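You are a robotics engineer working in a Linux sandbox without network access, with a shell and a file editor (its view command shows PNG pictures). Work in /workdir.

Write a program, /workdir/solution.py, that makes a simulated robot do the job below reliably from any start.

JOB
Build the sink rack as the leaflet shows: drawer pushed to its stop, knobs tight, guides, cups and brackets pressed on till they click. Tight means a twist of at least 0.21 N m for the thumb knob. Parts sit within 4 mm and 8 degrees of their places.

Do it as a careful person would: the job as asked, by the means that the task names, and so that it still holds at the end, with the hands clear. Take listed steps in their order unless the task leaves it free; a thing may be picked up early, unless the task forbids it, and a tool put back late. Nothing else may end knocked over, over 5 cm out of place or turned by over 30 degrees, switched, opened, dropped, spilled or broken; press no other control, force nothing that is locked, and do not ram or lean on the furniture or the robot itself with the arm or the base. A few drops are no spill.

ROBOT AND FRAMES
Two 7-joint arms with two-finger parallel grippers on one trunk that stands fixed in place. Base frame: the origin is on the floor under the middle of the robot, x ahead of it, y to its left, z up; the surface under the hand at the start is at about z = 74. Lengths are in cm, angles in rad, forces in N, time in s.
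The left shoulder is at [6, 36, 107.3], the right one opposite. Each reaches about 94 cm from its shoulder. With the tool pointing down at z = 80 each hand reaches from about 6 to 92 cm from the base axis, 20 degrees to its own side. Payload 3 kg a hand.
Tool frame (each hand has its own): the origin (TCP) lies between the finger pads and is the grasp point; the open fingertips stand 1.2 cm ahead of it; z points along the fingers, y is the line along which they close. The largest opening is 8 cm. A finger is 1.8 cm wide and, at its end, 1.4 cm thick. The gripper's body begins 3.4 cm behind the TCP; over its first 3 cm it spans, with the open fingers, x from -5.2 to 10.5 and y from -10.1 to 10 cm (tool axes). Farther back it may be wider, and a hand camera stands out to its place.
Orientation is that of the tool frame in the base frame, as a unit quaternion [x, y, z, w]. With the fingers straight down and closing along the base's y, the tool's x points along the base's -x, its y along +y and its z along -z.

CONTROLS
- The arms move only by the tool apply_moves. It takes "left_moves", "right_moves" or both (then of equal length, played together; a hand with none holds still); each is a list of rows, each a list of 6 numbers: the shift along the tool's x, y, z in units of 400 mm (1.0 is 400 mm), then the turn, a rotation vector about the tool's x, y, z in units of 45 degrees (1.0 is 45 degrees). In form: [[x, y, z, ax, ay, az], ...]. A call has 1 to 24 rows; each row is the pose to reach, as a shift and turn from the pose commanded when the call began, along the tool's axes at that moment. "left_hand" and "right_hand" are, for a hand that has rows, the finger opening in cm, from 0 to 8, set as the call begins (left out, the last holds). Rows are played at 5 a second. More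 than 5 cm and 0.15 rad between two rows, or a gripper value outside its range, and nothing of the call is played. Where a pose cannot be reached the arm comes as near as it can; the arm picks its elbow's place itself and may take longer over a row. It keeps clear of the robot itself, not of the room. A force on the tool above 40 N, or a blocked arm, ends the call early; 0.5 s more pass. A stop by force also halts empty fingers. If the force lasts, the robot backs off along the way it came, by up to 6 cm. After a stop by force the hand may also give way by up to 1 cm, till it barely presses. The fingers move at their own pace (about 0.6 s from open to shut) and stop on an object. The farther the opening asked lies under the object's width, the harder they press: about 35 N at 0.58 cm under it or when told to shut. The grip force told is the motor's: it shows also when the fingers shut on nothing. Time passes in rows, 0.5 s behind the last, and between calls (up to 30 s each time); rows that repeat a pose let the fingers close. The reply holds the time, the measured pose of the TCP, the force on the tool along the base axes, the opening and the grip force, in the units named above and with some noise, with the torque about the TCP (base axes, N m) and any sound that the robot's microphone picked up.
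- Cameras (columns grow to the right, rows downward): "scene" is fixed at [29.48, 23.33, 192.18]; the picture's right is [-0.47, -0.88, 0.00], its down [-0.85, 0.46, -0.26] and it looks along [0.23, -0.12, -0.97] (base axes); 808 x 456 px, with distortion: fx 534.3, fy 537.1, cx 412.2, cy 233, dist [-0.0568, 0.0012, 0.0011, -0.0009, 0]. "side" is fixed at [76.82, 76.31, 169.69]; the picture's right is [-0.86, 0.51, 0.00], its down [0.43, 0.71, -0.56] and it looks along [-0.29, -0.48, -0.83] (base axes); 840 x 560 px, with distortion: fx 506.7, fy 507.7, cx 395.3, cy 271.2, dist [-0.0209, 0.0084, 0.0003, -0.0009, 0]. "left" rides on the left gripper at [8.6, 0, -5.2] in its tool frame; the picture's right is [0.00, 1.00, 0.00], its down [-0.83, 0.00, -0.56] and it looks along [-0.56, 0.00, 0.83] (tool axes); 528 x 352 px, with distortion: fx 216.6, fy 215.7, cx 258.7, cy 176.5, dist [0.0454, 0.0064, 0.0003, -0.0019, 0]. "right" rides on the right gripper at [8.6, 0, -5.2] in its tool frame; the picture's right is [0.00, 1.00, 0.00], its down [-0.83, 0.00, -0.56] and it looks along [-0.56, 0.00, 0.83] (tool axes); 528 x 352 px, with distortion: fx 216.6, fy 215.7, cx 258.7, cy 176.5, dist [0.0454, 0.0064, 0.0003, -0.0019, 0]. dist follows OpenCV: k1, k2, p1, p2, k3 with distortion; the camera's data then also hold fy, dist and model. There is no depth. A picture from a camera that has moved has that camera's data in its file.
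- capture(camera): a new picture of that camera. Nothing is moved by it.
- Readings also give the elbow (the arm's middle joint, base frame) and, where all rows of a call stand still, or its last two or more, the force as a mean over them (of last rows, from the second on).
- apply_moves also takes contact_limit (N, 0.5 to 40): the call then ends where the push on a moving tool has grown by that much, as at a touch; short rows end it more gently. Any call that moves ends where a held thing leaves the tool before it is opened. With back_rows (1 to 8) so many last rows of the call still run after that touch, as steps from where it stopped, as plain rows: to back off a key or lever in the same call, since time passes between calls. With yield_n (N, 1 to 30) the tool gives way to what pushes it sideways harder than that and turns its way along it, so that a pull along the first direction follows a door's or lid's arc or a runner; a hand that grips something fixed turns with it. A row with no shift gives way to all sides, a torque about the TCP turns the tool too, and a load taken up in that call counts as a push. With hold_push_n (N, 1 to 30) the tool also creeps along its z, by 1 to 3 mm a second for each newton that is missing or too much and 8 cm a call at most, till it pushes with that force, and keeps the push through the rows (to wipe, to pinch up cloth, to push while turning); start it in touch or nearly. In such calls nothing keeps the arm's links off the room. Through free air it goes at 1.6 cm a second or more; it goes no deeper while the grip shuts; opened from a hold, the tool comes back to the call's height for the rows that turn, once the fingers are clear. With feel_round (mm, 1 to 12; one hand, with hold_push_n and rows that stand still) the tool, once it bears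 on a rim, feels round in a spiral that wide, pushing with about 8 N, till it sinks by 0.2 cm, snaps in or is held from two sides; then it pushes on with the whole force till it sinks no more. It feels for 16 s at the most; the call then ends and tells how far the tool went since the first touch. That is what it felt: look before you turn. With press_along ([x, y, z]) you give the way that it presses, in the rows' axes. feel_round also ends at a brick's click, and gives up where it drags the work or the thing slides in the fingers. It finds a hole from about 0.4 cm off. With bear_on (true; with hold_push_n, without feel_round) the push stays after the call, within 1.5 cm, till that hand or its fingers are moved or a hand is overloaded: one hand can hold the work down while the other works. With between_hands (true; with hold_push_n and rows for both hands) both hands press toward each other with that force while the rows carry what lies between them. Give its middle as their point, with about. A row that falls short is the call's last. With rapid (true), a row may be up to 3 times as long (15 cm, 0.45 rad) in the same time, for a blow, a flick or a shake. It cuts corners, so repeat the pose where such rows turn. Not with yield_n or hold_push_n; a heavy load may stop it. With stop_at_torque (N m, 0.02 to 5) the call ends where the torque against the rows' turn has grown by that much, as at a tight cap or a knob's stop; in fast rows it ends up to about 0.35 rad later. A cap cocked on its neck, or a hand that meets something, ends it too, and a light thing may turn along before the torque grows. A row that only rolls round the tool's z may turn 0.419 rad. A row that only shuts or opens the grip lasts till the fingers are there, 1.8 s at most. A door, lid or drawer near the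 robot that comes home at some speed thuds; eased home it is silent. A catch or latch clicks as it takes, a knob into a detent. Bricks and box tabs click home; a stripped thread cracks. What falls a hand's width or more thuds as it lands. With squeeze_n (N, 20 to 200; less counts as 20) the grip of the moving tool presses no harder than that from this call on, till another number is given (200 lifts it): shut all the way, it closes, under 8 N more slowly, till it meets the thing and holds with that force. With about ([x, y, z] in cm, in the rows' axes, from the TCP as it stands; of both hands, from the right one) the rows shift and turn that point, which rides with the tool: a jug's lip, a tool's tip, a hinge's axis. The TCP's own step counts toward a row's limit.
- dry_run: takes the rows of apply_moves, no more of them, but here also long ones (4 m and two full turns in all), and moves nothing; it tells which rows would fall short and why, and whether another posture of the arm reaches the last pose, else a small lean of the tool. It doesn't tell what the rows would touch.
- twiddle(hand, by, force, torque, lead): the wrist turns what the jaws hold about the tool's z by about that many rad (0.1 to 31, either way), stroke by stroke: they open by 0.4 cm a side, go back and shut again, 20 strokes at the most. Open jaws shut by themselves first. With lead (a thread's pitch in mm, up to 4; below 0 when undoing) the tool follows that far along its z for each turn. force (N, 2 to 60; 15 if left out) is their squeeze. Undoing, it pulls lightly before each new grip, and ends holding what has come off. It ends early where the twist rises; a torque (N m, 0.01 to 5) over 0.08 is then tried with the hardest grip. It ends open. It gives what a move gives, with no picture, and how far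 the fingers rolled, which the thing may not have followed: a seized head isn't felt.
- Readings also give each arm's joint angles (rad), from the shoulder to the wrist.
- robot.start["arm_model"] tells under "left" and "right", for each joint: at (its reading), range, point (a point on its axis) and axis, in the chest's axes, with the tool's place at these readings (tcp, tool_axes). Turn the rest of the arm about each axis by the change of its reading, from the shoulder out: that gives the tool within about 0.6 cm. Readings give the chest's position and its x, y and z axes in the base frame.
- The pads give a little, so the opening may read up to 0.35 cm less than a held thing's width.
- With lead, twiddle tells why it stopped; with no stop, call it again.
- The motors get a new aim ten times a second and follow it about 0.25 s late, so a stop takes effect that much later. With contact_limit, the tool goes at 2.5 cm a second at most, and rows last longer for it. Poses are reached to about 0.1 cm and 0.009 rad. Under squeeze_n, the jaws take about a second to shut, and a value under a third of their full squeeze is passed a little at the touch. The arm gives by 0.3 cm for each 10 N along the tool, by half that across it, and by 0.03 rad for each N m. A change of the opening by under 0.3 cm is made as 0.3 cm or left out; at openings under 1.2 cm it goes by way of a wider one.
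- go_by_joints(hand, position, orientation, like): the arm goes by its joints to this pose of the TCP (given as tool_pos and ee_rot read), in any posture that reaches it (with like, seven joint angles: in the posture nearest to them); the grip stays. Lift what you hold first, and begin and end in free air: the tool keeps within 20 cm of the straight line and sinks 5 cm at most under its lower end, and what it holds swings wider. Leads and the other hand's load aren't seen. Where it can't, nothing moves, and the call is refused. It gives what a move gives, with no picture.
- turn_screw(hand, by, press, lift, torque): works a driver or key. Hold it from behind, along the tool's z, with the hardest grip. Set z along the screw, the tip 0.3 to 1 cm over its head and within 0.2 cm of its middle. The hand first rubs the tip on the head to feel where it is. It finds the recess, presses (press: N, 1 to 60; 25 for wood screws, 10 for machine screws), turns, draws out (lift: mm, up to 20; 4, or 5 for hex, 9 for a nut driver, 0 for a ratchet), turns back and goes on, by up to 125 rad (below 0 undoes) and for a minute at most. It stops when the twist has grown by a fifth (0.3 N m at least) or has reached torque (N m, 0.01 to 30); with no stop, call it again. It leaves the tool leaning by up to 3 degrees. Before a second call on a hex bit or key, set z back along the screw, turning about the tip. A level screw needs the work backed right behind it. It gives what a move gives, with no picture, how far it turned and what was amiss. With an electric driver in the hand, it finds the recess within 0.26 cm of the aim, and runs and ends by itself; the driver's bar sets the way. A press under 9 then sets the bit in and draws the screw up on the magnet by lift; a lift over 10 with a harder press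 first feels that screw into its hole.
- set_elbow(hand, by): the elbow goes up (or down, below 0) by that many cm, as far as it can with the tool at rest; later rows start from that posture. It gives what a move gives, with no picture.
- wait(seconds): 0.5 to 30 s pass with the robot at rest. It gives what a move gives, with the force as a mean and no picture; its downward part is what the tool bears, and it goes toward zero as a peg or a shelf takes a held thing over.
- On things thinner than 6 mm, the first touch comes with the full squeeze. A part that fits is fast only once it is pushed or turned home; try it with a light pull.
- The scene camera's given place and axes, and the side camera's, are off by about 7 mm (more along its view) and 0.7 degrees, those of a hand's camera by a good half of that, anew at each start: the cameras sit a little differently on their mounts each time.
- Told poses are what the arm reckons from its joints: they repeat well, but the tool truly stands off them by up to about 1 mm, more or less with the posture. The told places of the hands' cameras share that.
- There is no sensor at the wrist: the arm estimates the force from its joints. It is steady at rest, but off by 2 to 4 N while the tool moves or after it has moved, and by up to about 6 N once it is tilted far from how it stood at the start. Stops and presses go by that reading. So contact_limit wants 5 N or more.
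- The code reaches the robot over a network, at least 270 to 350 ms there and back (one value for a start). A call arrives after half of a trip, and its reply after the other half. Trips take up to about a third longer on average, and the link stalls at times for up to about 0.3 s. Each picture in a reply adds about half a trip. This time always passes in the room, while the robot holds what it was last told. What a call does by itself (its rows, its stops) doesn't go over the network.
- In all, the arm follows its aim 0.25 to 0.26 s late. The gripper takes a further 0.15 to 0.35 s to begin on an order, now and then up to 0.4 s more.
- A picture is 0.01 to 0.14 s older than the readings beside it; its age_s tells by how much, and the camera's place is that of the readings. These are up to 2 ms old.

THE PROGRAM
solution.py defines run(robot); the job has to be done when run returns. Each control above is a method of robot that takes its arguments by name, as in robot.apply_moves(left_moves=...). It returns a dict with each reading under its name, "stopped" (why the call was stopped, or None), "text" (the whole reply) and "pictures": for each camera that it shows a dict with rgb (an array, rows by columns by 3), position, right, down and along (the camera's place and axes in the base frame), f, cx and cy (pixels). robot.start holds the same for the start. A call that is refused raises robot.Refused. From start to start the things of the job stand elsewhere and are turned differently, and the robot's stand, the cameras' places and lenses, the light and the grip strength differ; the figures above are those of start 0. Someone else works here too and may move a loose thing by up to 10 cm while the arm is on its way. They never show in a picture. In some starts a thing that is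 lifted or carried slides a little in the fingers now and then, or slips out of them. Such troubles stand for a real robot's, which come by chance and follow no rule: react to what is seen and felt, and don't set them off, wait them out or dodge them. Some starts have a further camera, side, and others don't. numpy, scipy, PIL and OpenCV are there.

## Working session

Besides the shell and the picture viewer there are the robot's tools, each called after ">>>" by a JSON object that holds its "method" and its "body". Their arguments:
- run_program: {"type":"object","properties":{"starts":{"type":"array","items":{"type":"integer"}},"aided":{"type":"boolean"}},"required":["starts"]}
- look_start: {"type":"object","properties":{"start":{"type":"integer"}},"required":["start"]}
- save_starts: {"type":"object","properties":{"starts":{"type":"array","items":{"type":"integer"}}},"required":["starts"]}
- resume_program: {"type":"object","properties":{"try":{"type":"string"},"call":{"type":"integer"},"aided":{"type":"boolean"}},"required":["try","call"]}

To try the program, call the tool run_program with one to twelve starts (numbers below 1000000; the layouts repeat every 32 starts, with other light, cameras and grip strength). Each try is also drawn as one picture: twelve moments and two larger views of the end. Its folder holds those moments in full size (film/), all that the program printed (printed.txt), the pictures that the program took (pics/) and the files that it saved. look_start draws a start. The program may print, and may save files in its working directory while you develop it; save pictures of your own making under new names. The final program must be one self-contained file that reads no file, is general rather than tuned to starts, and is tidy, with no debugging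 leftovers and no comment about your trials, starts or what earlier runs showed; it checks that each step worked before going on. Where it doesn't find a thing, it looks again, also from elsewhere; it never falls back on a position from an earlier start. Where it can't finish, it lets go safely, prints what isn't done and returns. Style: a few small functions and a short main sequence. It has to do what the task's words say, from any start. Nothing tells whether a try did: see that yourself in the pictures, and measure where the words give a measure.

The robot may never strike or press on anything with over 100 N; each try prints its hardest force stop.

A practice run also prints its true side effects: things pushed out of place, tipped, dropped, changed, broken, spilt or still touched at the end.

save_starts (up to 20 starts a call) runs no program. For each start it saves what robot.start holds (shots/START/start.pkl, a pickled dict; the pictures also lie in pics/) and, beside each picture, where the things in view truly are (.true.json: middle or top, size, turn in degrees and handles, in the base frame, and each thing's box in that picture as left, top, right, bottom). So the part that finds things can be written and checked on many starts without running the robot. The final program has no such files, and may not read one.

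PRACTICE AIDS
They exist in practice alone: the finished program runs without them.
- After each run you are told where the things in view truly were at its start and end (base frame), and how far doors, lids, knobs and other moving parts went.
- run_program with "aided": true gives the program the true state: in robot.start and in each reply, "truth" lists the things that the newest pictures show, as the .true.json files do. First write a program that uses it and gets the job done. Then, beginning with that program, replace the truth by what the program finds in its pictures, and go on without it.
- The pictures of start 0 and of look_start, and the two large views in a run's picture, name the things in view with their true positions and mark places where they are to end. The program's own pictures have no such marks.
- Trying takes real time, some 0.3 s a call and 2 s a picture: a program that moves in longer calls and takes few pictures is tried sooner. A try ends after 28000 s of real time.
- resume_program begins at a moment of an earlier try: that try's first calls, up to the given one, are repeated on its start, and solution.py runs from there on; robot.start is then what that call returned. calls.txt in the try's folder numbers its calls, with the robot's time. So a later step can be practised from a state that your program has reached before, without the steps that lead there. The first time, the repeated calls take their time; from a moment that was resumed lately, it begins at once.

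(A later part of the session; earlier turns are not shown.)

```bash
cd /workdir; ls; ls src dev runs
```

```text
dev
pics
runs
shots
solution.py
src
start0
v
dev:
cam.py
crop.py
devfit.py
e1.py
f1.py
f2.py
f3.py
f4.py
f5.py
f6.py
f7.py
f8.py
lib.py
models.py
mont.py
old_geom.py
p1.py
p2.py
p3.py
p4.py
t1.py
xlib.py

runs:
003_start5
004_start0
005_start0
006_start0
007_start0
008_start0
008_start1
008_start2
008_start3
009_start0
009_start2
010_start0
010_start2

src:
a_geom.py
b_models.py
c_motion.py
d_vision.py
```

```bash
cd /workdir; cat src/a_geom.py
```

```text
"""Builds the sink rack with two arms, guided by the hand cameras.

Every part is found by fitting its model to pictures. A part that lies the wrong way for its place is
passed from hand to hand until one hand has a grip that can fit it. Lengths are in cm; a pose is a
4 x 4 matrix.
"""
import functools
import itertools
from dataclasses import dataclass, field

import cv2
import numpy as np
from scipy.spatial.transform import Rotation

cv2.setNumThreads(1)
RANDOM = np.random.default_rng(0)
X, Y, Z = np.eye(3)
SAME = np.eye(4)
TABLE = 74.0


class Trouble(Exception):
    """A step did not go as it should."""


# ------------------------------------------------------------------ geometry

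def unit(v):
    return v / (np.linalg.norm(v, axis=-1, keepdims=True) + 1e-12)


def shift(*v):
    pose = np.eye(4)
    pose[:3, 3] = np.ravel(v)
    return pose


def turn(axis, degrees):
    pose = np.eye(4)
    pose[:3, :3] = cv2.Rodrigues(unit(np.asarray(axis, float)) * np.radians(degrees))[0]
    return pose


def frame(origin, approach, closing):
    """Pose with its z along `approach` and its y toward `closing`."""
    z = unit(np.asarray(approach, float))
    y = unit(closing - np.dot(closing, z) * z)
    pose = shift(origin)
    pose[:3, :3] = np.column_stack([np.cross(y, z), y, z])
    return pose


def inv(pose):
    return np.linalg.inv(pose)


def carry(pose, points):
    """The points as one pose, or each of many poses, carries them."""
    points = np.asarray(points, float)
    origin = pose[..., :3, 3] if points.ndim == 1 else pose[..., None, :3, 3]
    return points @ np.swapaxes(pose[..., :3, :3], -1, -2) + origin


def twist(pose):
    """Shift and rotation vector of a pose."""
    return np.concatenate([pose[..., :3, 3], Rotation.from_matrix(pose[..., :3, :3]).as_rotvec()], axis=-1)


def untwist(six):
    pose = shift(six[:3])
    pose[:3, :3] = cv2.Rodrigues(np.array(six[3:], float))[0]
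    return pose


def gap(a, b):
    """Distance and angle (degrees) between two poses."""
    six = twist(inv(a) @ b)
    return np.linalg.norm(six[:3]), np.degrees(np.linalg.norm(six[3:]))


def raised(pose, height):
    return shift(0, 0, height) @ pose


def spaced(a, b, pitch):
    """Points at the middles of equal steps from a to b."""
    count = max(1, int(round(np.linalg.norm(b - a) / pitch)))
    return a + np.outer((np.arange(count) + 0.5) / count, b - a)


def circle(radius, a=0.0, b=0.0, sides=20):
    angles = np.arange(sides) * 2 * np.pi / sides
    return np.c_[a + radius * np.cos(angles), b + radius * np.sin(angles)]


def oblong(xs, ys):
    return [(xs[0], ys[0]), (xs[1], ys[0]), (xs[1], ys[1]), (xs[0], ys[1])]


def about(middle, half):
    return middle - half, middle + half


def anticlockwise(outline):
    flat = np.array(outline, float)
    return flat if cv2.contourArea(flat.astype(np.float32), oriented=True) > 0 else flat[::-1]


class Prism:
    """A convex outline drawn out along one axis; `curved` marks an outline that stands for a curve."""

    def __init__(self, outline, span, tint=None, axis=2, curved=False):
        flat, up = anticlockwise(outline), np.eye(3)[axis]
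        bottom, top = (np.roll(np.c_[flat, np.full(len(flat), level)], axis + 1, axis=1) for level in sorted(span))
        sides = unit(np.cross(np.roll(bottom, -1, axis=0) - bottom, up))
        self.tint, self.corners = tint, np.vstack([bottom, top])
        self.normals = np.vstack([sides, -up, up])
        self.offsets = np.r_[(sides * bottom).sum(1), -up @ bottom[0], up @ top[0]]
        self.edges = []
        for i, j in zip(range(len(flat)), np.roll(range(len(flat)), -1)):
            self.edges += [(bottom[i], bottom[j], sides[i], -up, False), (top[i], top[j], sides[i], up, False),
                           (bottom[j], top[j], sides[i], sides[j], curved)]


def block(xs, ys, zs, tint=None):
    return Prism(oblong(xs, ys), zs, tint)


def cylinder(radius, span, tint=None, at=(0, 0), axis=2):
    return Prism(circle(radius, *at), span, tint, axis, curved=True)


def walls(xs, ys, zs, thick, tint=None):
    inner = (ys[0] + thick, ys[1] - thick)
    return [block(xs, (ys[0], inner[0]), zs, tint), block(xs, (inner[1], ys[1]), zs, tint),
            block((xs[0], xs[0] + thick), inner, zs, tint), block((xs[1] - thick, xs[1]), inner, zs, tint)]


class Shape:
    """A union of prisms, with points along its edges. `marks` are patches on top: (outline, height, tint)."""

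    def __init__(self, pieces, marks=(), pitch=0.3):
        self.pieces = pieces
        self.corners = np.vstack([piece.corners for piece in pieces])
        self.middle = (self.corners.min(0) + self.corners.max(0)) / 2
        self.radius = np.linalg.norm(self.corners - self.middle, axis=1).max()
        self.normals = np.vstack([piece.normals for piece in pieces])
        self.offsets = np.concatenate([piece.offsets for piece in pieces])
        self.firsts = np.cumsum([0] + [len(piece.offsets) for piece in pieces[:-1]])
        edges = [(*edge, edge[2] + edge[3], piece.tint or '', False) for piece in pieces for edge in piece.edges]
        for outline, height, tint in marks:
            ring = np.c_[anticlockwise(outline), np.full(len(outline), height)]
            edges += [(a, b, Z, Z, False, np.cross(b - a, Z), tint, True) for a, b in zip(ring, np.roll(ring, -1, axis=0))]
        runs = [spaced(a, b, pitch) for a, b, *_ in edges]
        points, edge_of = np.vstack(runs), np.repeat(np.arange(len(edges)), [len(run) for run in runs])
        start, end, face_a, face_b, curved, outward, tint, mark = (np.array(column)[edge_of] for column in zip(*edges))
        along = unit(end - start)
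        keep = mark | np.where(curved, self.depth(points + 0.01 * face_a) > 0, self.is_crease(points, along, face_a))
        self.points, self.along, self.face_a, self.face_b, self.curved, self.outward, self.tint, self.mark = (
            column[keep] for column in (points, along, face_a, face_b, curved, unit(outward), tint, mark))

    def depth(self, points):
        """About the distance from the surface, below zero inside."""
        return np.maximum.reduceat(points @ self.normals.T - self.offsets, self.firsts, axis=1).min(1)

    def is_crease(self, points, along, face):
        """Whether the union really has an edge there, not a seam in a flat face or inside it."""
        across = np.cross(along, face)
        angles = (np.arange(24) + 0.5) * np.pi / 12
        inside = sum(self.depth(points + 0.02 * (np.cos(a) * face + np.sin(a) * across)) < 1e-6 for a in angles)
        return (inside != 12) & (inside < 23)

    def hides(self, points, eye, margin=-0.012):
        """Whether the shape, grown by the margin, lies between each point and the eye."""
        near = points @ self.normals.T - self.offsets - margin
        slope = (eye @ self.normals.T - self.offsets - margin) - near
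        crossing = -near / np.where(np.abs(slope) < 1e-9, 1e-9, slope)
        enter = np.maximum.reduceat(np.where(slope < -1e-9, crossing, 0.0), self.firsts, axis=1)
        leave = np.minimum.reduceat(np.where(slope < -1e-9, 1.0, crossing), self.firsts, axis=1)
        return (enter < np.minimum(leave, 1.0)).any(1)

    def seen_from(self, eye):
        """Indices of the edge points that show from the eye, and which of them bound a patch of colour."""
        to_eye = eye - self.points
        front_a, front_b = (to_eye * self.face_a).sum(1) > 0, (to_eye * self.face_b).sum(1) > 0
        index = np.flatnonzero(np.where(self.curved, front_a != front_b, front_a | front_b))
        index = index[~self.hides(self.points[index], eye)]
        return index, ((front_a != front_b) | self.mark)[index]
```

```bash
cd /workdir; cat src/b_models.py
```

```text
# ------------------------------------------------------------------ the hand

FINGERTIP, HALF_FINGER, WIDEST = 1.2, 0.9, 8.0
BODY_MARGIN = 0.6
BODY = np.array([[(-2.2, -10.1, -5.0), (2.2, 10.1, -3.4)], [(-3.1, -10.1, -10.3), (3.1, 10.1, -5.0)],
                 [(3.0, -2.0, -9.5), (10.5, 2.0, -4.8)], [(-5.2, -1.8, -8.8), (-3.0, 1.8, -4.6)],
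                 [(-4.4, -4.4, -16.0), (4.4, 4.4, -10.3)]]) + [[-BODY_MARGIN], [BODY_MARGIN]]
HAND_BALLS = np.array([(0, y, -7, 4.6) for y in (-7.5, -2.5, 2.5, 7.5)] + [(0, y, -1.3, 2.6) for y in (-3.5, 0, 3.5)]
                      + [(8, 0, -7, 3.4), (0, 0, -13, 5), (0, 0, -21, 6.5)], float)


def hand_boxes(narrow, wide):
    """Lowest and highest corners of the boxes that the hand fills between two openings."""
    steps = [(HALF_FINGER, 1.4, -0.5, FINGERTIP), (1.05, 2.0, -1.7, -0.5), (1.05, 2.7, -3.4, -1.7)]
    fingers = [[(-half, narrow / 2, back), (half, wide / 2 + thick, front)] for half, thick, back, front in steps]
    return np.vstack([fingers, np.sort(np.multiply(fingers, (1, -1, 1)), axis=1), BODY])


def skin(boxes, pitches):
    """Points on the faces of the boxes."""
    points = []
    for (low, high), pitch in zip(boxes, pitches):
        grid = np.array(list(itertools.product(*(np.linspace(a, b, int((b - a) / pitch) + 2) for a, b in zip(low, high)))))
        points.append(grid[((grid == low) | (grid == high)).any(1)])
    return np.vstack(points)


@functools.lru_cache(64)
def hand_skin(narrow, wide):
    return skin(hand_boxes(narrow, wide), [0.7] * 6 + [1.4] * 4 + [2.5])


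def outside(boxes, points):
    """How far the nearest of the points is from the boxes."""
    return np.maximum(boxes[:, None, 0] - points, points - boxes[:, None, 1]).max(2).min()


def finger_shape(opening):
    outlines = [[(0, -0.5), (0, 1.2), (0.8, 1.2), (0.8, -0.5)], [(0.8, 1.2), (1.35, 1.2), (1.6, -0.4), (0.8, -0.5)],
                [(0.8, -0.5), (1.6, -0.4), (2.7, -2.8), (2.7, -4.5), (1.6, -4.5), (1.6, -2.2)]]
    return Shape([Prism((np.array(outline) + (opening / 2, 0)) * (side, 1), about(0, half), axis=0)
                  for side in (-1, 1) for outline, half in zip(outlines, (0.88, 0.95, 1.05))], pitch=9)


# ------------------------------------------------------------------ the parts

@dataclass(eq=False)
class Grip:
    """Where the tool stands on a part. `fits` marks a grip with which the part can be put in its place."""
    pose: np.ndarray
    width: float
    cost: float
    fits: bool
    play: float

    @property
    def opening(self):
        return min(WIDEST, self.width + 2 * self.play)

    def boxes(self):
        """What the hand fills as it comes in along its axis and closes."""
        return hand_boxes(self.width, self.opening) - [[[0, 0, 6], [0, 0, 0]]]


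def pinch(tip, approach, closing, width, tilts=(0,), cost=0.0, fits=False, play=0.7):
    """Grips whose fingertips come as far as `tip`: one for each tilt and each side for the camera."""
    grips = []
    for tilt in tilts:
        lead = FINGERTIP * np.cos(np.radians(tilt)) + HALF_FINGER * abs(np.sin(np.radians(tilt)))
        pose = frame(tip - lead * approach, approach, closing) @ turn(Y, tilt)
        grips += [Grip(pose @ turn(Z, roll), width, cost + abs(tilt) / 40, fits, play) for roll in (0, 180)]
    return grips


def leaning(*degrees):
    return (0, *degrees, *(-angle for angle in degrees))


@dataclass(eq=False)
class Kind:
    """A sort of thing: `cue` is a tint and the point where it shows, `rests` are the ways it can lie,
    `alike` the turns that leave it the same, and `spin` the axis about which it is round."""
    name: str
    shape: Shape
    cue: tuple
    rests: list
    grips: list = field(default_factory=list)
    alike: list = field(default_factory=lambda: [SAME])
    spin: np.ndarray = None
    squeeze: float = 200

    def __post_init__(self):
        grips = []
        for grip, same in itertools.product(self.grips, self.alike):
            pose = same @ grip.pose
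            fresh = not any(np.allclose(pose, other.pose, atol=1e-6) for other in grips)
            if fresh and outside(grip.boxes(), carry(inv(pose), self.shape.points)) > -0.04:
                grips.append(Grip(pose, grip.width, grip.cost, grip.fits, grip.play))
        self.grips = grips


def turns(axis, count):
    return [turn(axis, 360 * k / count) for k in range(count)]


SIDES = (-1, 1)
PLATE_TOP, POST_LENGTH, SHELF_FLOOR, SHELF_TOP, SHELF_WALL = 1.2, 12.4, 0.3, 3.2, 7.1
STUDS = [(11.0 * u, 5.5 * v) for v in (1, -1) for u in SIDES]
RACK_MIDDLE, GUIDE_SPAN, BRACKET_SPAN, CUP_SPAN = -0.1, 8.9, 6.15, 3.8


def base_kind():
    pieces = [block(about(0, 12.6), about(0, 8.1), (0, PLATE_TOP), 'white'),
              block(about(0, 5.95), (7.54, 8.1), (PLATE_TOP, 2.7), 'dark')]
    for u, v in STUDS:
        pieces += walls(about(u, 1.2), about(v + RACK_MIDDLE, 1.2), (PLATE_TOP, 3.77), 0.3, 'white')
    holes = [(circle(0.33, u * GUIDE_SPAN, RACK_MIDDLE + v * 2.6, 12), PLATE_TOP, 'dark') for u in SIDES for v in SIDES]
    grips = pinch((0, 7.82, 1.45), -Z, Y, 0.56, leaning(15, 30), fits=True)
    grips += [grip for u, v in STUDS for grip in pinch((u, v + RACK_MIDDLE, 1.7), -Z, Y, 2.4, leaning(20), 1, True)]
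    return Kind('base', Shape(pieces, holes), ('dark', (0, 7.8, 2.2)), [SAME], grips)


def guide_kind():
    pieces = [block(about(0, 0.5), about(0, 3.8), (0, 2), 'dark')]
    pieces += [cylinder(0.29, (-0.78, 0), 'dark', (0, v * 2.6)) for v in SIDES]
    grips = pinch((0, 0, 0.25), -Z, X, 1, leaning(15, 30), fits=True) + pinch((0, 0, 0.95), -Z, X, 1, leaning(20), 1)
    grips += pinch((0, 2.3, 0.25), -Z, X, 1, leaning(20), 0.6) + pinch((0, 0, 1.7), Z, X, 1, cost=0.6)
    for v in (-1.1, 0, 1.1):
        grips += pinch((-0.35, v, 1), -X, Z, 2, leaning(15, 30))
    grips += pinch((0, 2.1, 1), -Y, X, 1, leaning(25))
    rests = [turn(Y, 90) @ turn(Z, lean) for lean in leaning(12)] + [turn(Y, 110), turn(Y, 70), SAME, turn(Y, 180)]
    return Kind('guide', Shape(pieces, pitch=0.2), ('dark', (0, 0, 1)), rests, grips, turns(Z, 2))


def drawer_kind():
    pieces = walls(about(0, 8.25), about(0, 6.5), (0, 6), 0.25, 'beige')
    pieces += [block(about(0, 8), about(0, 6.25), (0, 0.3), 'beige'), block(about(0, 2), (-8.1, -6.5), (3.4, 4.7), 'dark')]
    grips = pinch((0, 6.38, 3.9), -Z, Y, 0.25, leaning(15, 30), fits=True, play=1.0)
    for u in SIDES:
        grips += pinch((u * 8.13, 0, 3.9), -Z, X, 0.25, leaning(15, 30), 0.3, True, 1.0)
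        grips += pinch((u * 3.5, -6.38, 3.9), -Z, Y, 0.25, leaning(15), 1.5, True, 1.0)
    return Kind('drawer', Shape(pieces, pitch=0.5), ('beige', (0, 0, 3)), [SAME], grips)


def post_kind():
    pieces = [block(about(0, 0.8), about(0, 0.8), (0, POST_LENGTH), 'wood'), cylinder(0.28, (POST_LENGTH, 14.05))]
    grips = pinch((0, 0, 10.7), -Z, Y, 1.6, leaning(15, 30), fits=True)
    for height in (3, 6.2):
        grips += pinch((-0.65, 0, height), -X, Y, 1.6, leaning(20), 0.3)
    return Kind('post', Shape(pieces), ('wood', (0, 0, 7)), [SAME, turn(Y, 90), turn(Y, 80)], grips, turns(Z, 4))


def shelf_kind():
    pieces = [block(about(0, 12.5), about(0, 7.3), (0, SHELF_FLOOR), 'white')]
    pieces += walls(about(0, 8.64), about(0, 7.3), (SHELF_FLOOR, SHELF_TOP), 0.39, 'white')
    marks = [(oblong(about(0, 4), (-6.5, -4.5)), SHELF_FLOOR, 'green')]
    marks += [(circle(0.43, u, v, 12), SHELF_FLOOR, 'dark') for u, v in STUDS]
    for v, span, half in ((-SHELF_WALL, BRACKET_SPAN, 1.1), (SHELF_WALL, CUP_SPAN, 2.18)):
        marks += [(oblong(about(a * span + b * half, 0.15), about(v, 0.2)), SHELF_TOP, 'dark') for a in SIDES for b in SIDES]
    grips = []
    for side in SIDES:
        grips += pinch((0, side * SHELF_WALL, 1.1), -Z, Y, 0.39, leaning(15, 30), fits=True, play=0.9)
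        grips += pinch((side * 8.45, 0, 1.1), -Z, X, 0.39, leaning(15, 30), 0.8, True, 0.9)
    return Kind('shelf', Shape(pieces, marks), ('green', (0, -5.5, SHELF_FLOOR)), [SAME], grips)


def knob_kind():
    pieces = [cylinder(0.8, (0, 2.2), 'brass'), cylinder(1.4, (2.2, 3.76), 'dark')]
    grips = pinch((0, 0, 2.3), -Z, Y, 2.8, fits=True) + pinch((-0.95, 0, 3.1), -X, Y, 2.8, leaning(15, 30))
    grips += pinch((-0.95, 0, 1.05), -X, Y, 1.6, leaning(15, 30), 0.2) + pinch((0, 0, 1.6), Z, Y, 1.6, cost=0.2)
    rests = [turn(Y, tilt) for tilt in (90, 76, 64, 103, 0, 180)]
    return Kind('knob', Shape(pieces, pitch=0.2), ('brass', (0, 0, 1.1)), rests, grips, turns(Z, 8), Z)


def hook(half, tint):
    """The cap and the lip that go over a wall of the shelf; the lip lies toward -y."""
    lip = [(-0.22, 0), (-0.55, 0), (-0.55, -1.2), (-0.5, -1.2), (-0.22, -0.95)]
    return [block(about(0, half), about(0, 0.55), (0, 1), tint), Prism(lip, about(0, half), tint, axis=0)]


def bracket_kind():
    leg = [(0.22, 0), (0.55, 0), (0.55, -2.4), (0.5, -2.4), (0.22, -2.15)]
    arm = [[(0.55, -2.4), (0.55, -0.4), (2.05, -0.4), (2.2, -0.55), (2.2, -2.4)], oblong((2.2, 3.3), (-2.4, -1.8)),
           [(3.75, -2.4), (3.75, -0.4), (3.45, -0.4), (3.3, -0.55), (3.3, -2.4)]]
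    pieces = hook(0.9, 'orange') + [Prism(leg, about(0, 0.9), 'orange', axis=0)]
    pieces += [Prism(outline, about(0, 0.6), 'orange', axis=0) for outline in arm]
    grips = pinch((0, 0, -0.2), -Z, Y, 1.1, leaning(15, 30), fits=True) + pinch((0, 2.0, -2.0), -Z, X, 1.2, leaning(20), 0.5)
    grips += pinch((0, 2.1, -0.75), Z, X, 1.2, leaning(20, 40)) + pinch((0, 1.2, -1.6), -Y, X, 1.2, leaning(20), 0.2)
    for side in SIDES:
        grips += pinch((side * 0.45, 0, 0.8), side * X, Y, 1.1, leaning(15, 30))
        grips += pinch((side * 0.3, 1.6, -0.8), side * X, Y, 4.3, leaning(15, 30), 1)
        grips += pinch((side * 0.45, 1.8, -1.4), side * X, Z, 2, leaning(15, 30), 0.5)
    rests = [turn(Y, side * tilt) @ turn(Z, side * -5.6) for side in SIDES for tilt in (90, 105, 75)]
    rests += [SAME, turn(X, 90), turn(X, -90), turn(X, 203)]
    return Kind('bracket', Shape(pieces, pitch=0.15), ('orange', (0, 1.1, -1)), rests, grips)


def cup_kind():
    pieces = hook(2.0, 'green') + [block(about(0, 2.5), ys, (-6, 0), 'green') for ys in ((0.22, 0.5), (4.57, 4.85))]
    pieces += [Prism([(u * 2.8, 0.52), (u * 2.5, 0.22), (u * 2.5, 4.85), (u * 2.8, 4.55)], (-6, 0), 'green') for u in SIDES]
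    pieces += [block(about(0, 2.5), (0.5, 4.57), (-6, -5.7), 'green')]
    grips = pinch((0, 0, -0.6), -Z, Y, 1.1, leaning(15, 30), fits=True) + pinch((0, 2.9, -2.2), -Z, X, 5.6, leaning(20), 0.5)
    grips += pinch((0, 2.5, -3.8), Z, X, 5.6, leaning(25), 0.2) + pinch((0, 2.53, -3.8), Z, Y, 4.63, leaning(25), 0.2)
    for side in SIDES:
        grips += pinch((0, 2.53 + side * 0.1, -4.3), side * Y, X, 5.6, leaning(15, 30))
        grips += pinch((-side * 0.4, 2.53, -4.3), side * X, Y, 4.63, leaning(15, 30))
    rests = [SAME, turn(X, 81), turn(X, -90), turn(Y, 90), turn(Y, -90), turn(X, 193)]
    return Kind('cup', Shape(pieces), ('green', (0, 2.4, -3)), rests, grips)


def rod_kind():
    pieces = [cylinder(0.48, about(0, 6.8), 'brass', axis=0)]
    pieces += [cylinder(0.72, (side * 6.8, side * 7.65), 'brass', axis=0) for side in SIDES]
    grips = pinch((0, 0, -0.6), -Z, Y, 1, leaning(15, 30), fits=True)
    grips += [grip for u in (-4, -2.5, 2.5, 4) for grip in pinch((u, 0, -0.6), -Z, Y, 1, leaning(25), 0.6, abs(u) < 3)]
    rests = [turn(Y, tilt) for tilt in (0, 6, 12, 20)]
    return Kind('rod', Shape(pieces), ('brass', (0, 0, 0)), rests, grips, turns(X, 4), X)


def tray_kind(name, half_length, fixtures):
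    pieces = walls(about(0, half_length), about(0, 16), (0, 1), 0.4, 'grey')
    pieces += [block(about(0, half_length - 0.4), about(0, 15.6), (0, 0.4), 'grey')]
    pieces += [block(about(u, a), about(v, b), (0.4, top), 'grey') for u, v, a, b, top in fixtures]
    return Kind(name, Shape(pieces, pitch=0.8), None, [SAME])


def leaflet_kind():
    drawings = [(u, v, 1.5, 1.0) for u, v in ((5, 24), (-15, 13.5), (-5, 13.5), (5, 13.5), (15, 13.5), (-10, 5))]
    marks = [(oblong(about(u, a), about(v, b)), 0, 'beige') for u, v, a, b in drawings]
    marks += [(oblong((7.8, 12.2), (8, 9)), 0, 'green')]
    return Kind('leaflet', Shape([block(about(0, 21), (0.5, 31), (-0.5, 0), 'white')], marks, 1.0), None, [turn(X, 61)])


BASE, GUIDE, DRAWER, POST, SHELF = base_kind(), guide_kind(), drawer_kind(), post_kind(), shelf_kind()
KNOB, BRACKET, CUP, ROD, LEAFLET = knob_kind(), bracket_kind(), cup_kind(), rod_kind(), leaflet_kind()
DRAWER_TRAY = tray_kind('tray', 13.4, [(7.5, -6.8, 4.5, 0.2, 3.15), (10, 0.45, 0.92, 0.9, 1.9), (10, 10.4, 0.92, 0.9, 1.9),
                                       (-5, -13.1, 0.3, 1, 1.8), (5, -13.1, 0.3, 1, 1.8)])
SHELF_TRAY = tray_kind('tray', 14, [(u * 3.2, -4.9, 1.25, 1.25, 2) for u in (-3, -1, 1, 3)]
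                       + [(u * 3.3, -11.5, 0.2, 0.2, 1.1) for u in (-3, -1, 1, 3)])
COUNTS = {BASE: 1, DRAWER: 1, SHELF: 1, POST: 4, CUP: 2, ROD: 1, KNOB: 4, BRACKET: 2, GUIDE: 2}


@dataclass(eq=False)
class Thing:
    kind: Kind
    pose: np.ndarray

    @property
    def middle(self):
        return carry(self.pose, self.kind.shape.middle)
```

```bash
cd /workdir; cat src/c_motion.py; cat src/d_vision.py; cat dev/lib.py; cat dev/t1.py
```

```text
# ------------------------------------------------------------------ room to move

class Relief:
    """How high things stand over each spot of the table, as they are and grown sideways."""
    CELL, CORNER, SIZE = 0.2, np.array([15.0, -80.0]), np.array([520, 880])

    def __init__(self, things):
        self.top = np.full(self.SIZE, TABLE, np.float32)
        for thing in things:
            for piece in thing.kind.shape.pieces:
                self.add(piece, thing.pose)
        self.near, self.wide = (cv2.dilate(self.top, np.ones((size, size))) for size in (3, 21))

    def add(self, piece, pose):
        corners = carry(pose, piece.corners)
        cells = (corners[:, :2] - self.CORNER) / self.CELL
        low, high = (np.clip(end, 0, self.SIZE).astype(int) for end in (cells.min(0) - 1, cells.max(0) + 2))
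        if (high > low).all():
            covered = np.zeros(high - low, np.uint8)
            cv2.fillConvexPoly(covered, cv2.convexHull(((cells - low)[:, ::-1] * 16).astype(np.int32)), 1, shift=4)
            spots = self.CORNER + (np.argwhere(covered) + low) * self.CELL - pose[:2, 3]
            normals = piece.normals @ pose[:3, :3].T
            up = normals[:, 2] > 0.3
            roof = pose[2, 3] + ((piece.offsets[up] - spots @ normals[up, :2].T) / normals[up, 2]).min(1)
            window = self.top[low[0]:high[0], low[1]:high[1]]
            window[covered > 0] = np.maximum(window[covered > 0], np.minimum(roof, corners[:, 2].max()))

    def under(self, points, layer):
        cells = np.clip(np.rint((points[..., :2] - self.CORNER) / self.CELL).astype(int), 0, self.SIZE - 1)
        return layer[cells[..., 0], cells[..., 1]]

    def headroom(self, points, layer):
        """Least height of each set of points over what lies under them."""
        return (points[..., 2] - self.under(points, layer)).min(-1)


BALL_BOTTOM = np.vstack([-Z] + [np.c_[circle(np.sin(a), sides=10), np.full(10, -np.cos(a))] for a in (0.7, 1.35)])


def undersides(balls):
    points = balls[..., None, :3] + balls[..., None, 3:] * BALL_BOTTOM
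    return points.reshape(*balls.shape[:-2], -1, 3)


def apart(balls, others):
    """Least gap between two sets of balls (x, y, z, radius)."""
    a, b = balls[..., :, None, :], others[..., None, :, :]
    return (np.linalg.norm(a[..., :3] - b[..., :3], axis=-1) - a[..., 3] - b[..., 3]).min((-1, -2))


def between(start, goal, step=4.7, long_way=False):
    """Poses on the straight way to the goal; `long_way` rolls the other way round the tool's axis."""
    change = inv(start) @ goal
    x, y, z, w = Rotation.from_matrix(change[:3, :3]).as_quat()
    roll = (np.degrees(2 * np.arctan2(z, w)) + 180) % 360 - 180
    swing = twist(change @ turn(Z, -roll))[3:]
    roll -= 360 * np.sign(roll) * long_way
    angle = np.hypot(np.linalg.norm(swing), np.radians(roll))
    count = int(max(np.linalg.norm(change[:3, 3]) / step, angle / 0.14)) + 1
    return [start @ untwist(np.r_[change[:3, 3], swing] * t) @ turn(Z, roll * t) for t in np.arange(1, count + 1) / count]


def arch(heights):
    """The lowest line without dips that stays over the heights."""
    line = np.array(heights, float)
    for i, j in itertools.combinations(range(len(line)), 2):
        line[i:j + 1] = np.maximum(line[i:j + 1], np.linspace(heights[i], heights[j], j - i + 1))
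    return line


# ------------------------------------------------------------------ the arms

DOWN = frame((0, 0, 0), -Z, Y)
EASY_POSTURE = np.array([0, 0.2, 0, 1.9, 0, 1.0, 0])
POSTURE_PULL = np.array([0, 0, 0.25, 0, 0.08, 0, 0])


class Arm:
    """One arm: its readings, its kinematics and what it holds (`load`, at `hold` in the tool's frame)."""

    def __init__(self, shop, side):
        self.shop, self.side, self.load, self.hold = shop, side, None, SAME
        start = shop.robot.start
        model, chest = start['arm_model'][side], np.array(start['chest axes'])
        self.at, self.home, self.limits = self.joints, self.pose, np.array(model['range'])
        self.limits[3, 0], self.limits[5] = 0.5, (0.15, 3.0)
        self.axes, self.pivots = np.array(model['axis']) @ chest, np.array(model['point']) @ chest + start['chest position']
        self.screws = np.zeros((7, 4, 4))
        self.screws[:, :3, :3] = np.cross(np.eye(3), unit(self.axes)[:, None])
        self.screws[:, :3, 3] = np.cross(self.pivots, unit(self.axes))
        self.camera_fix, self.white = SAME, None

    def reading(self, name):
        return np.array(self.shop.readings[f'{self.side}_{name}'], float)

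    @property
    def joints(self):
        return self.reading('joint angles')

    @property
    def width(self):
        return float(self.reading('width'))

    @property
    def pose(self):
        pose = shift(self.reading('tool_pos'))
        pose[:3, :3] = Rotation.from_quat(self.reading('ee_rot')).as_matrix()
        return pose

    @property
    def other(self):
        return next(arm for arm in self.shop.arms if arm is not self)

    def chain(self, joints):
        """Tool poses, and the joints' pivots and axes, for many postures."""
        angles = (joints - self.at)[:, :, None, None]
        steps = SAME + np.sin(angles) * self.screws + (1 - np.cos(angles)) * (self.screws @ self.screws)
        links = np.stack(list(itertools.accumulate(steps.swapaxes(0, 1), np.matmul)), axis=1)
        pivots, axes = (np.einsum('nkij,kj->nki', links[..., :3, :3], v) for v in (self.pivots, self.axes))
        return links[:, 6] @ self.home, pivots + links[..., :3, 3], axes

    def approach(self, joints, goals, pull):
        """One step of the postures toward the goals, and how far off they were."""
        tools, pivots, axes = self.chain(joints)
        turning = Rotation.from_matrix(goals[:, :3, :3] @ tools[:, :3, :3].swapaxes(1, 2)).as_rotvec()
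        miss = np.c_[(goals - tools)[:, :3, 3] / 40, turning]
        size = np.linalg.norm(miss, axis=1, keepdims=True)
        lever = np.concatenate([np.cross(axes, tools[:, None, :3, 3] - pivots) / 40, axes], axis=2)
        cramp = np.maximum(0, self.limits[:, 0] + 0.4 - joints) - np.maximum(0, joints - self.limits[:, 1] + 0.4)
        drift = pull * (0.3 * cramp - POSTURE_PULL * joints)
        wanted = miss * np.minimum(1, 0.6 / (size + 1e-9)) - np.einsum('nki,nk->ni', lever, drift)
        step = lever @ np.linalg.solve(lever.swapaxes(1, 2) @ lever + 2e-3 * np.eye(6), wanted[..., None])
        return joints + drift + step[..., 0], size[:, 0] * 40

    def strain(self, joints):
        """A cost for postures near the ends of the joints' travel or with a twisted arm."""
        margin = np.minimum(joints - self.limits[:, 0], self.limits[:, 1] - joints)
        cost = 8 * (np.maximum(0, 0.5 - margin) ** 2).sum(1) + 0.25 * joints[:, 4] ** 2 + 0.25 * joints[:, 2] ** 2
        return np.where(margin.min(1) > 0.08, cost, np.inf)

    def postures(self, goals):
        """A posture for each goal and its strain, endless where the goal is out of reach."""
        joints, roll = np.tile(EASY_POSTURE, (len(goals), 1)), self.limits[6].mean()
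        for pull in [1] * 16 + [0] * 5:
            joints, miss = self.approach(joints, goals, pull)
            joints[:, :6] = np.clip(joints[:, :6], *self.limits[:6].T)
            joints[:, 6] = (joints[:, 6] - roll + np.pi) % (2 * np.pi) + roll - np.pi
        return joints, np.where(miss < 0.3, self.strain(joints), np.inf)

    def follow(self, poses):
        """The postures along a way from where the arm is, and the worst miss on it."""
        joints, postures, worst = self.joints[None], [], 0
        for pose in poses:
            for pull in (0.5, 0, 0):
                joints, miss = self.approach(joints, pose[None], pull)
                joints = np.clip(joints, *self.limits.T)
            postures.append(joints[0])
            worst = max(worst, miss[0])
        return np.array(postures), worst

    def balls(self, joints=None):
        """Balls that cover the arm (the first six) and its hand, for each posture."""
        tools, pivots, axes = self.chain(self.joints[None] if joints is None else joints)
        wrist, elbow = pivots[:, 5], pivots[:, 3]
        centres = [wrist + 6 * axes[:, 5], wrist - 6 * axes[:, 5], 0.7 * wrist + 0.3 * elbow, 0.4 * wrist + 0.6 * elbow,
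                   elbow, (elbow + pivots[:, 0]) / 2]
        centres = np.concatenate([np.stack(centres, axis=1), carry(tools, HAND_BALLS[:, :3])], axis=1)
        radii = np.r_[6, 6, 8.5, 8.5, 9, 9, HAND_BALLS[:, 3]]
        return np.concatenate([centres, np.broadcast_to(radii[:, None], (*centres.shape[:2], 1))], axis=2)

    def costs(self, goals, relief):
        """Strain of each goal, endless where the arm cannot take it or would touch things; and the postures."""
        joints, strain = self.postures(goals)
        return np.where(relief.headroom(undersides(self.balls(joints)[:, :6]), relief.wide) > 0, strain, np.inf), joints

    def outline(self):
        """Points of the hand and its load, in the tool's frame."""
        opening = round(self.width, 1)
        load = [carry(self.hold, self.load.kind.shape.points[::3])] if self.load else []
        return np.vstack([hand_skin(opening, opening), *load])

    def play(self, poses, opening=None, **options):
        """Moves through the poses; returns the last reply."""
        if opening is not None:
            options[f'{self.side}_hand'] = float(np.clip(opening, 0, WIDEST))
        for first in range(0, len(poses), 21):
            rows = twist(inv(self.pose) @ np.array(poses[first:first + 21])) / np.repeat([40, np.pi / 4], 3)
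            reply = self.shop.call('apply_moves', **{f'{self.side}_moves': rows.tolist()}, **options)
            if reply['stopped']:
                break
        return reply

    def slide(self, goal, step=2.5, **options):
        """Moves straight to the goal through free air."""
        stopped = self.play(between(self.pose, goal, step), **options)['stopped']
        if stopped:
            raise Trouble(f'the {self.side} arm was stopped: {stopped}')

    def route(self, goal, relief, long_way):
        """Poses that go up, over whatever is in the way, and down to the goal."""
        start = self.pose
        level = np.array([start] + between(start, goal, 3.5, long_way))
        heights = level[:, 2, 3] + np.maximum(0, 1.5 - relief.headroom(carry(level, self.outline()), relief.wide))
        for _ in range(2):
            level[:, 2, 3] = arch(heights)
            joints, miss = self.follow(level)
            room = relief.headroom(undersides(self.balls(joints)[:, :6]), relief.wide)
            heights = level[:, 2, 3] + np.maximum(0, 1 - room)
            if room.min() > 0:
                break
        level[:, 2, 3] = arch(heights)
        poses = between(start, level[0], 3.5) if level[0, 2, 3] > start[2, 3] + 0.2 else []
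        poses += [pose for a, b in zip(level, level[1:]) for pose in between(a, b)]
        poses += between(level[-1], goal, 3) if level[-1, 2, 3] > goal[2, 3] + 0.01 else []
        return poses, joints, miss

    def travel(self, goal, opening=None, clearance=3.0):
        """Takes the tool to the goal, clear of the things and of the other arm."""
        relief = self.shop.relief()
        poses, joints, miss = self.route(goal, relief, False)
        if miss > 1:
            poses, joints, miss = min((poses, joints, miss), self.route(goal, relief, True), key=lambda way: way[2])
        gaps = apart(self.balls(joints), self.other.balls())
        if gaps.min() < min(clearance, apart(self.balls(), self.other.balls())[0] - 0.5):
            if self.other.load or gap(self.other.pose, self.other.rest)[0] < 5:
                raise Trouble('the other arm is in the way')
            self.other.park()
            return self.travel(goal, opening, clearance)
        if miss > 3:
            self.swing_to(goal)
        else:
            stopped = self.play(poses, opening)['stopped']
            if stopped:
                raise Trouble(f'the {self.side} arm was stopped: {stopped}')
        distance, angle = gap(self.pose, goal)
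        if distance > 1 or angle > 3:
            self.swing_to(goal)

    def swing_to(self, goal):
        """Reaches the goal in a fresh posture by way of the joints, high over the table."""
        if gap(self.other.pose, self.other.rest)[0] > 5 and not self.other.load:
            self.other.park()
        high, above = (raised(pose, max(0, 116 - pose[2, 3])) for pose in (self.pose, goal))
        self.slide(high, 4.5)
        try:
            self.shop.call('go_by_joints', hand=self.side, position=above[:3, 3].tolist(),
                           orientation=Rotation.from_matrix(above[:3, :3]).as_quat().tolist(),
                           like=self.postures(goal[None])[0][0].tolist())
        except self.shop.robot.Refused as refusal:
            raise Trouble(f'the {self.side} arm cannot get there') from refusal
        self.slide(goal, 4)
        if gap(self.pose, goal)[0] > 1:
            raise Trouble(f'the {self.side} arm falls short')

    @property
    def rest(self):
        return shift(40, self.pivots[0, 1] * 1.45, 112) @ DOWN

    def park(self):
        self.travel(self.rest, clearance=0.5)


# ------------------------------------------------------------------ pictures

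MOUNT = frame((8.63, 0, -5.23), (-0.56, 0, 0.83), np.array([-0.83, 0, -0.56]))
"""loads the src modules into one namespace"""
import glob as _g
for _f in sorted(_g.glob('/workdir/src/[a-z]_*.py')): exec(compile(open(_f).read(),_f,'exec'),globals())
np.set_printoptions(precision=2,suppress=True,linewidth=200)
from lib import *
import pickle,time
class R: start=pickle.load(open('/workdir/shots/0/start.pkl','rb'))
class Shop:
    def __init__(s): s.robot=R; s.readings=R.start; s.arms=[Arm(s,'left'),Arm(s,'right')]
    def relief(s): return Relief([])
s=Shop()
for a in s.arms:
    print(a.limits.T, a.axes[0])
    G=np.array([shift(x,y,76)@turn(Z,yaw)@DOWN@turn(Y,t) for x,y,yaw,t in [(50,0,0,0),(70,0,0,0),(78,0,0,0),(78,0,0,-20),(78,0,0,20),(50,0,90,0),(50,0,-90,0),(50,0,180,0),(50,0,90,45),(50,0,-90,45),(35,30,0,0)]])
    t=time.time(); q,c=a.postures(G); print(time.time()-t); print(np.c_[q,c])
    t=time.time(); p,j,m=a.route(G[5],s.relief(),False); print(len(p),m,time.time()-t,j[-1])
```

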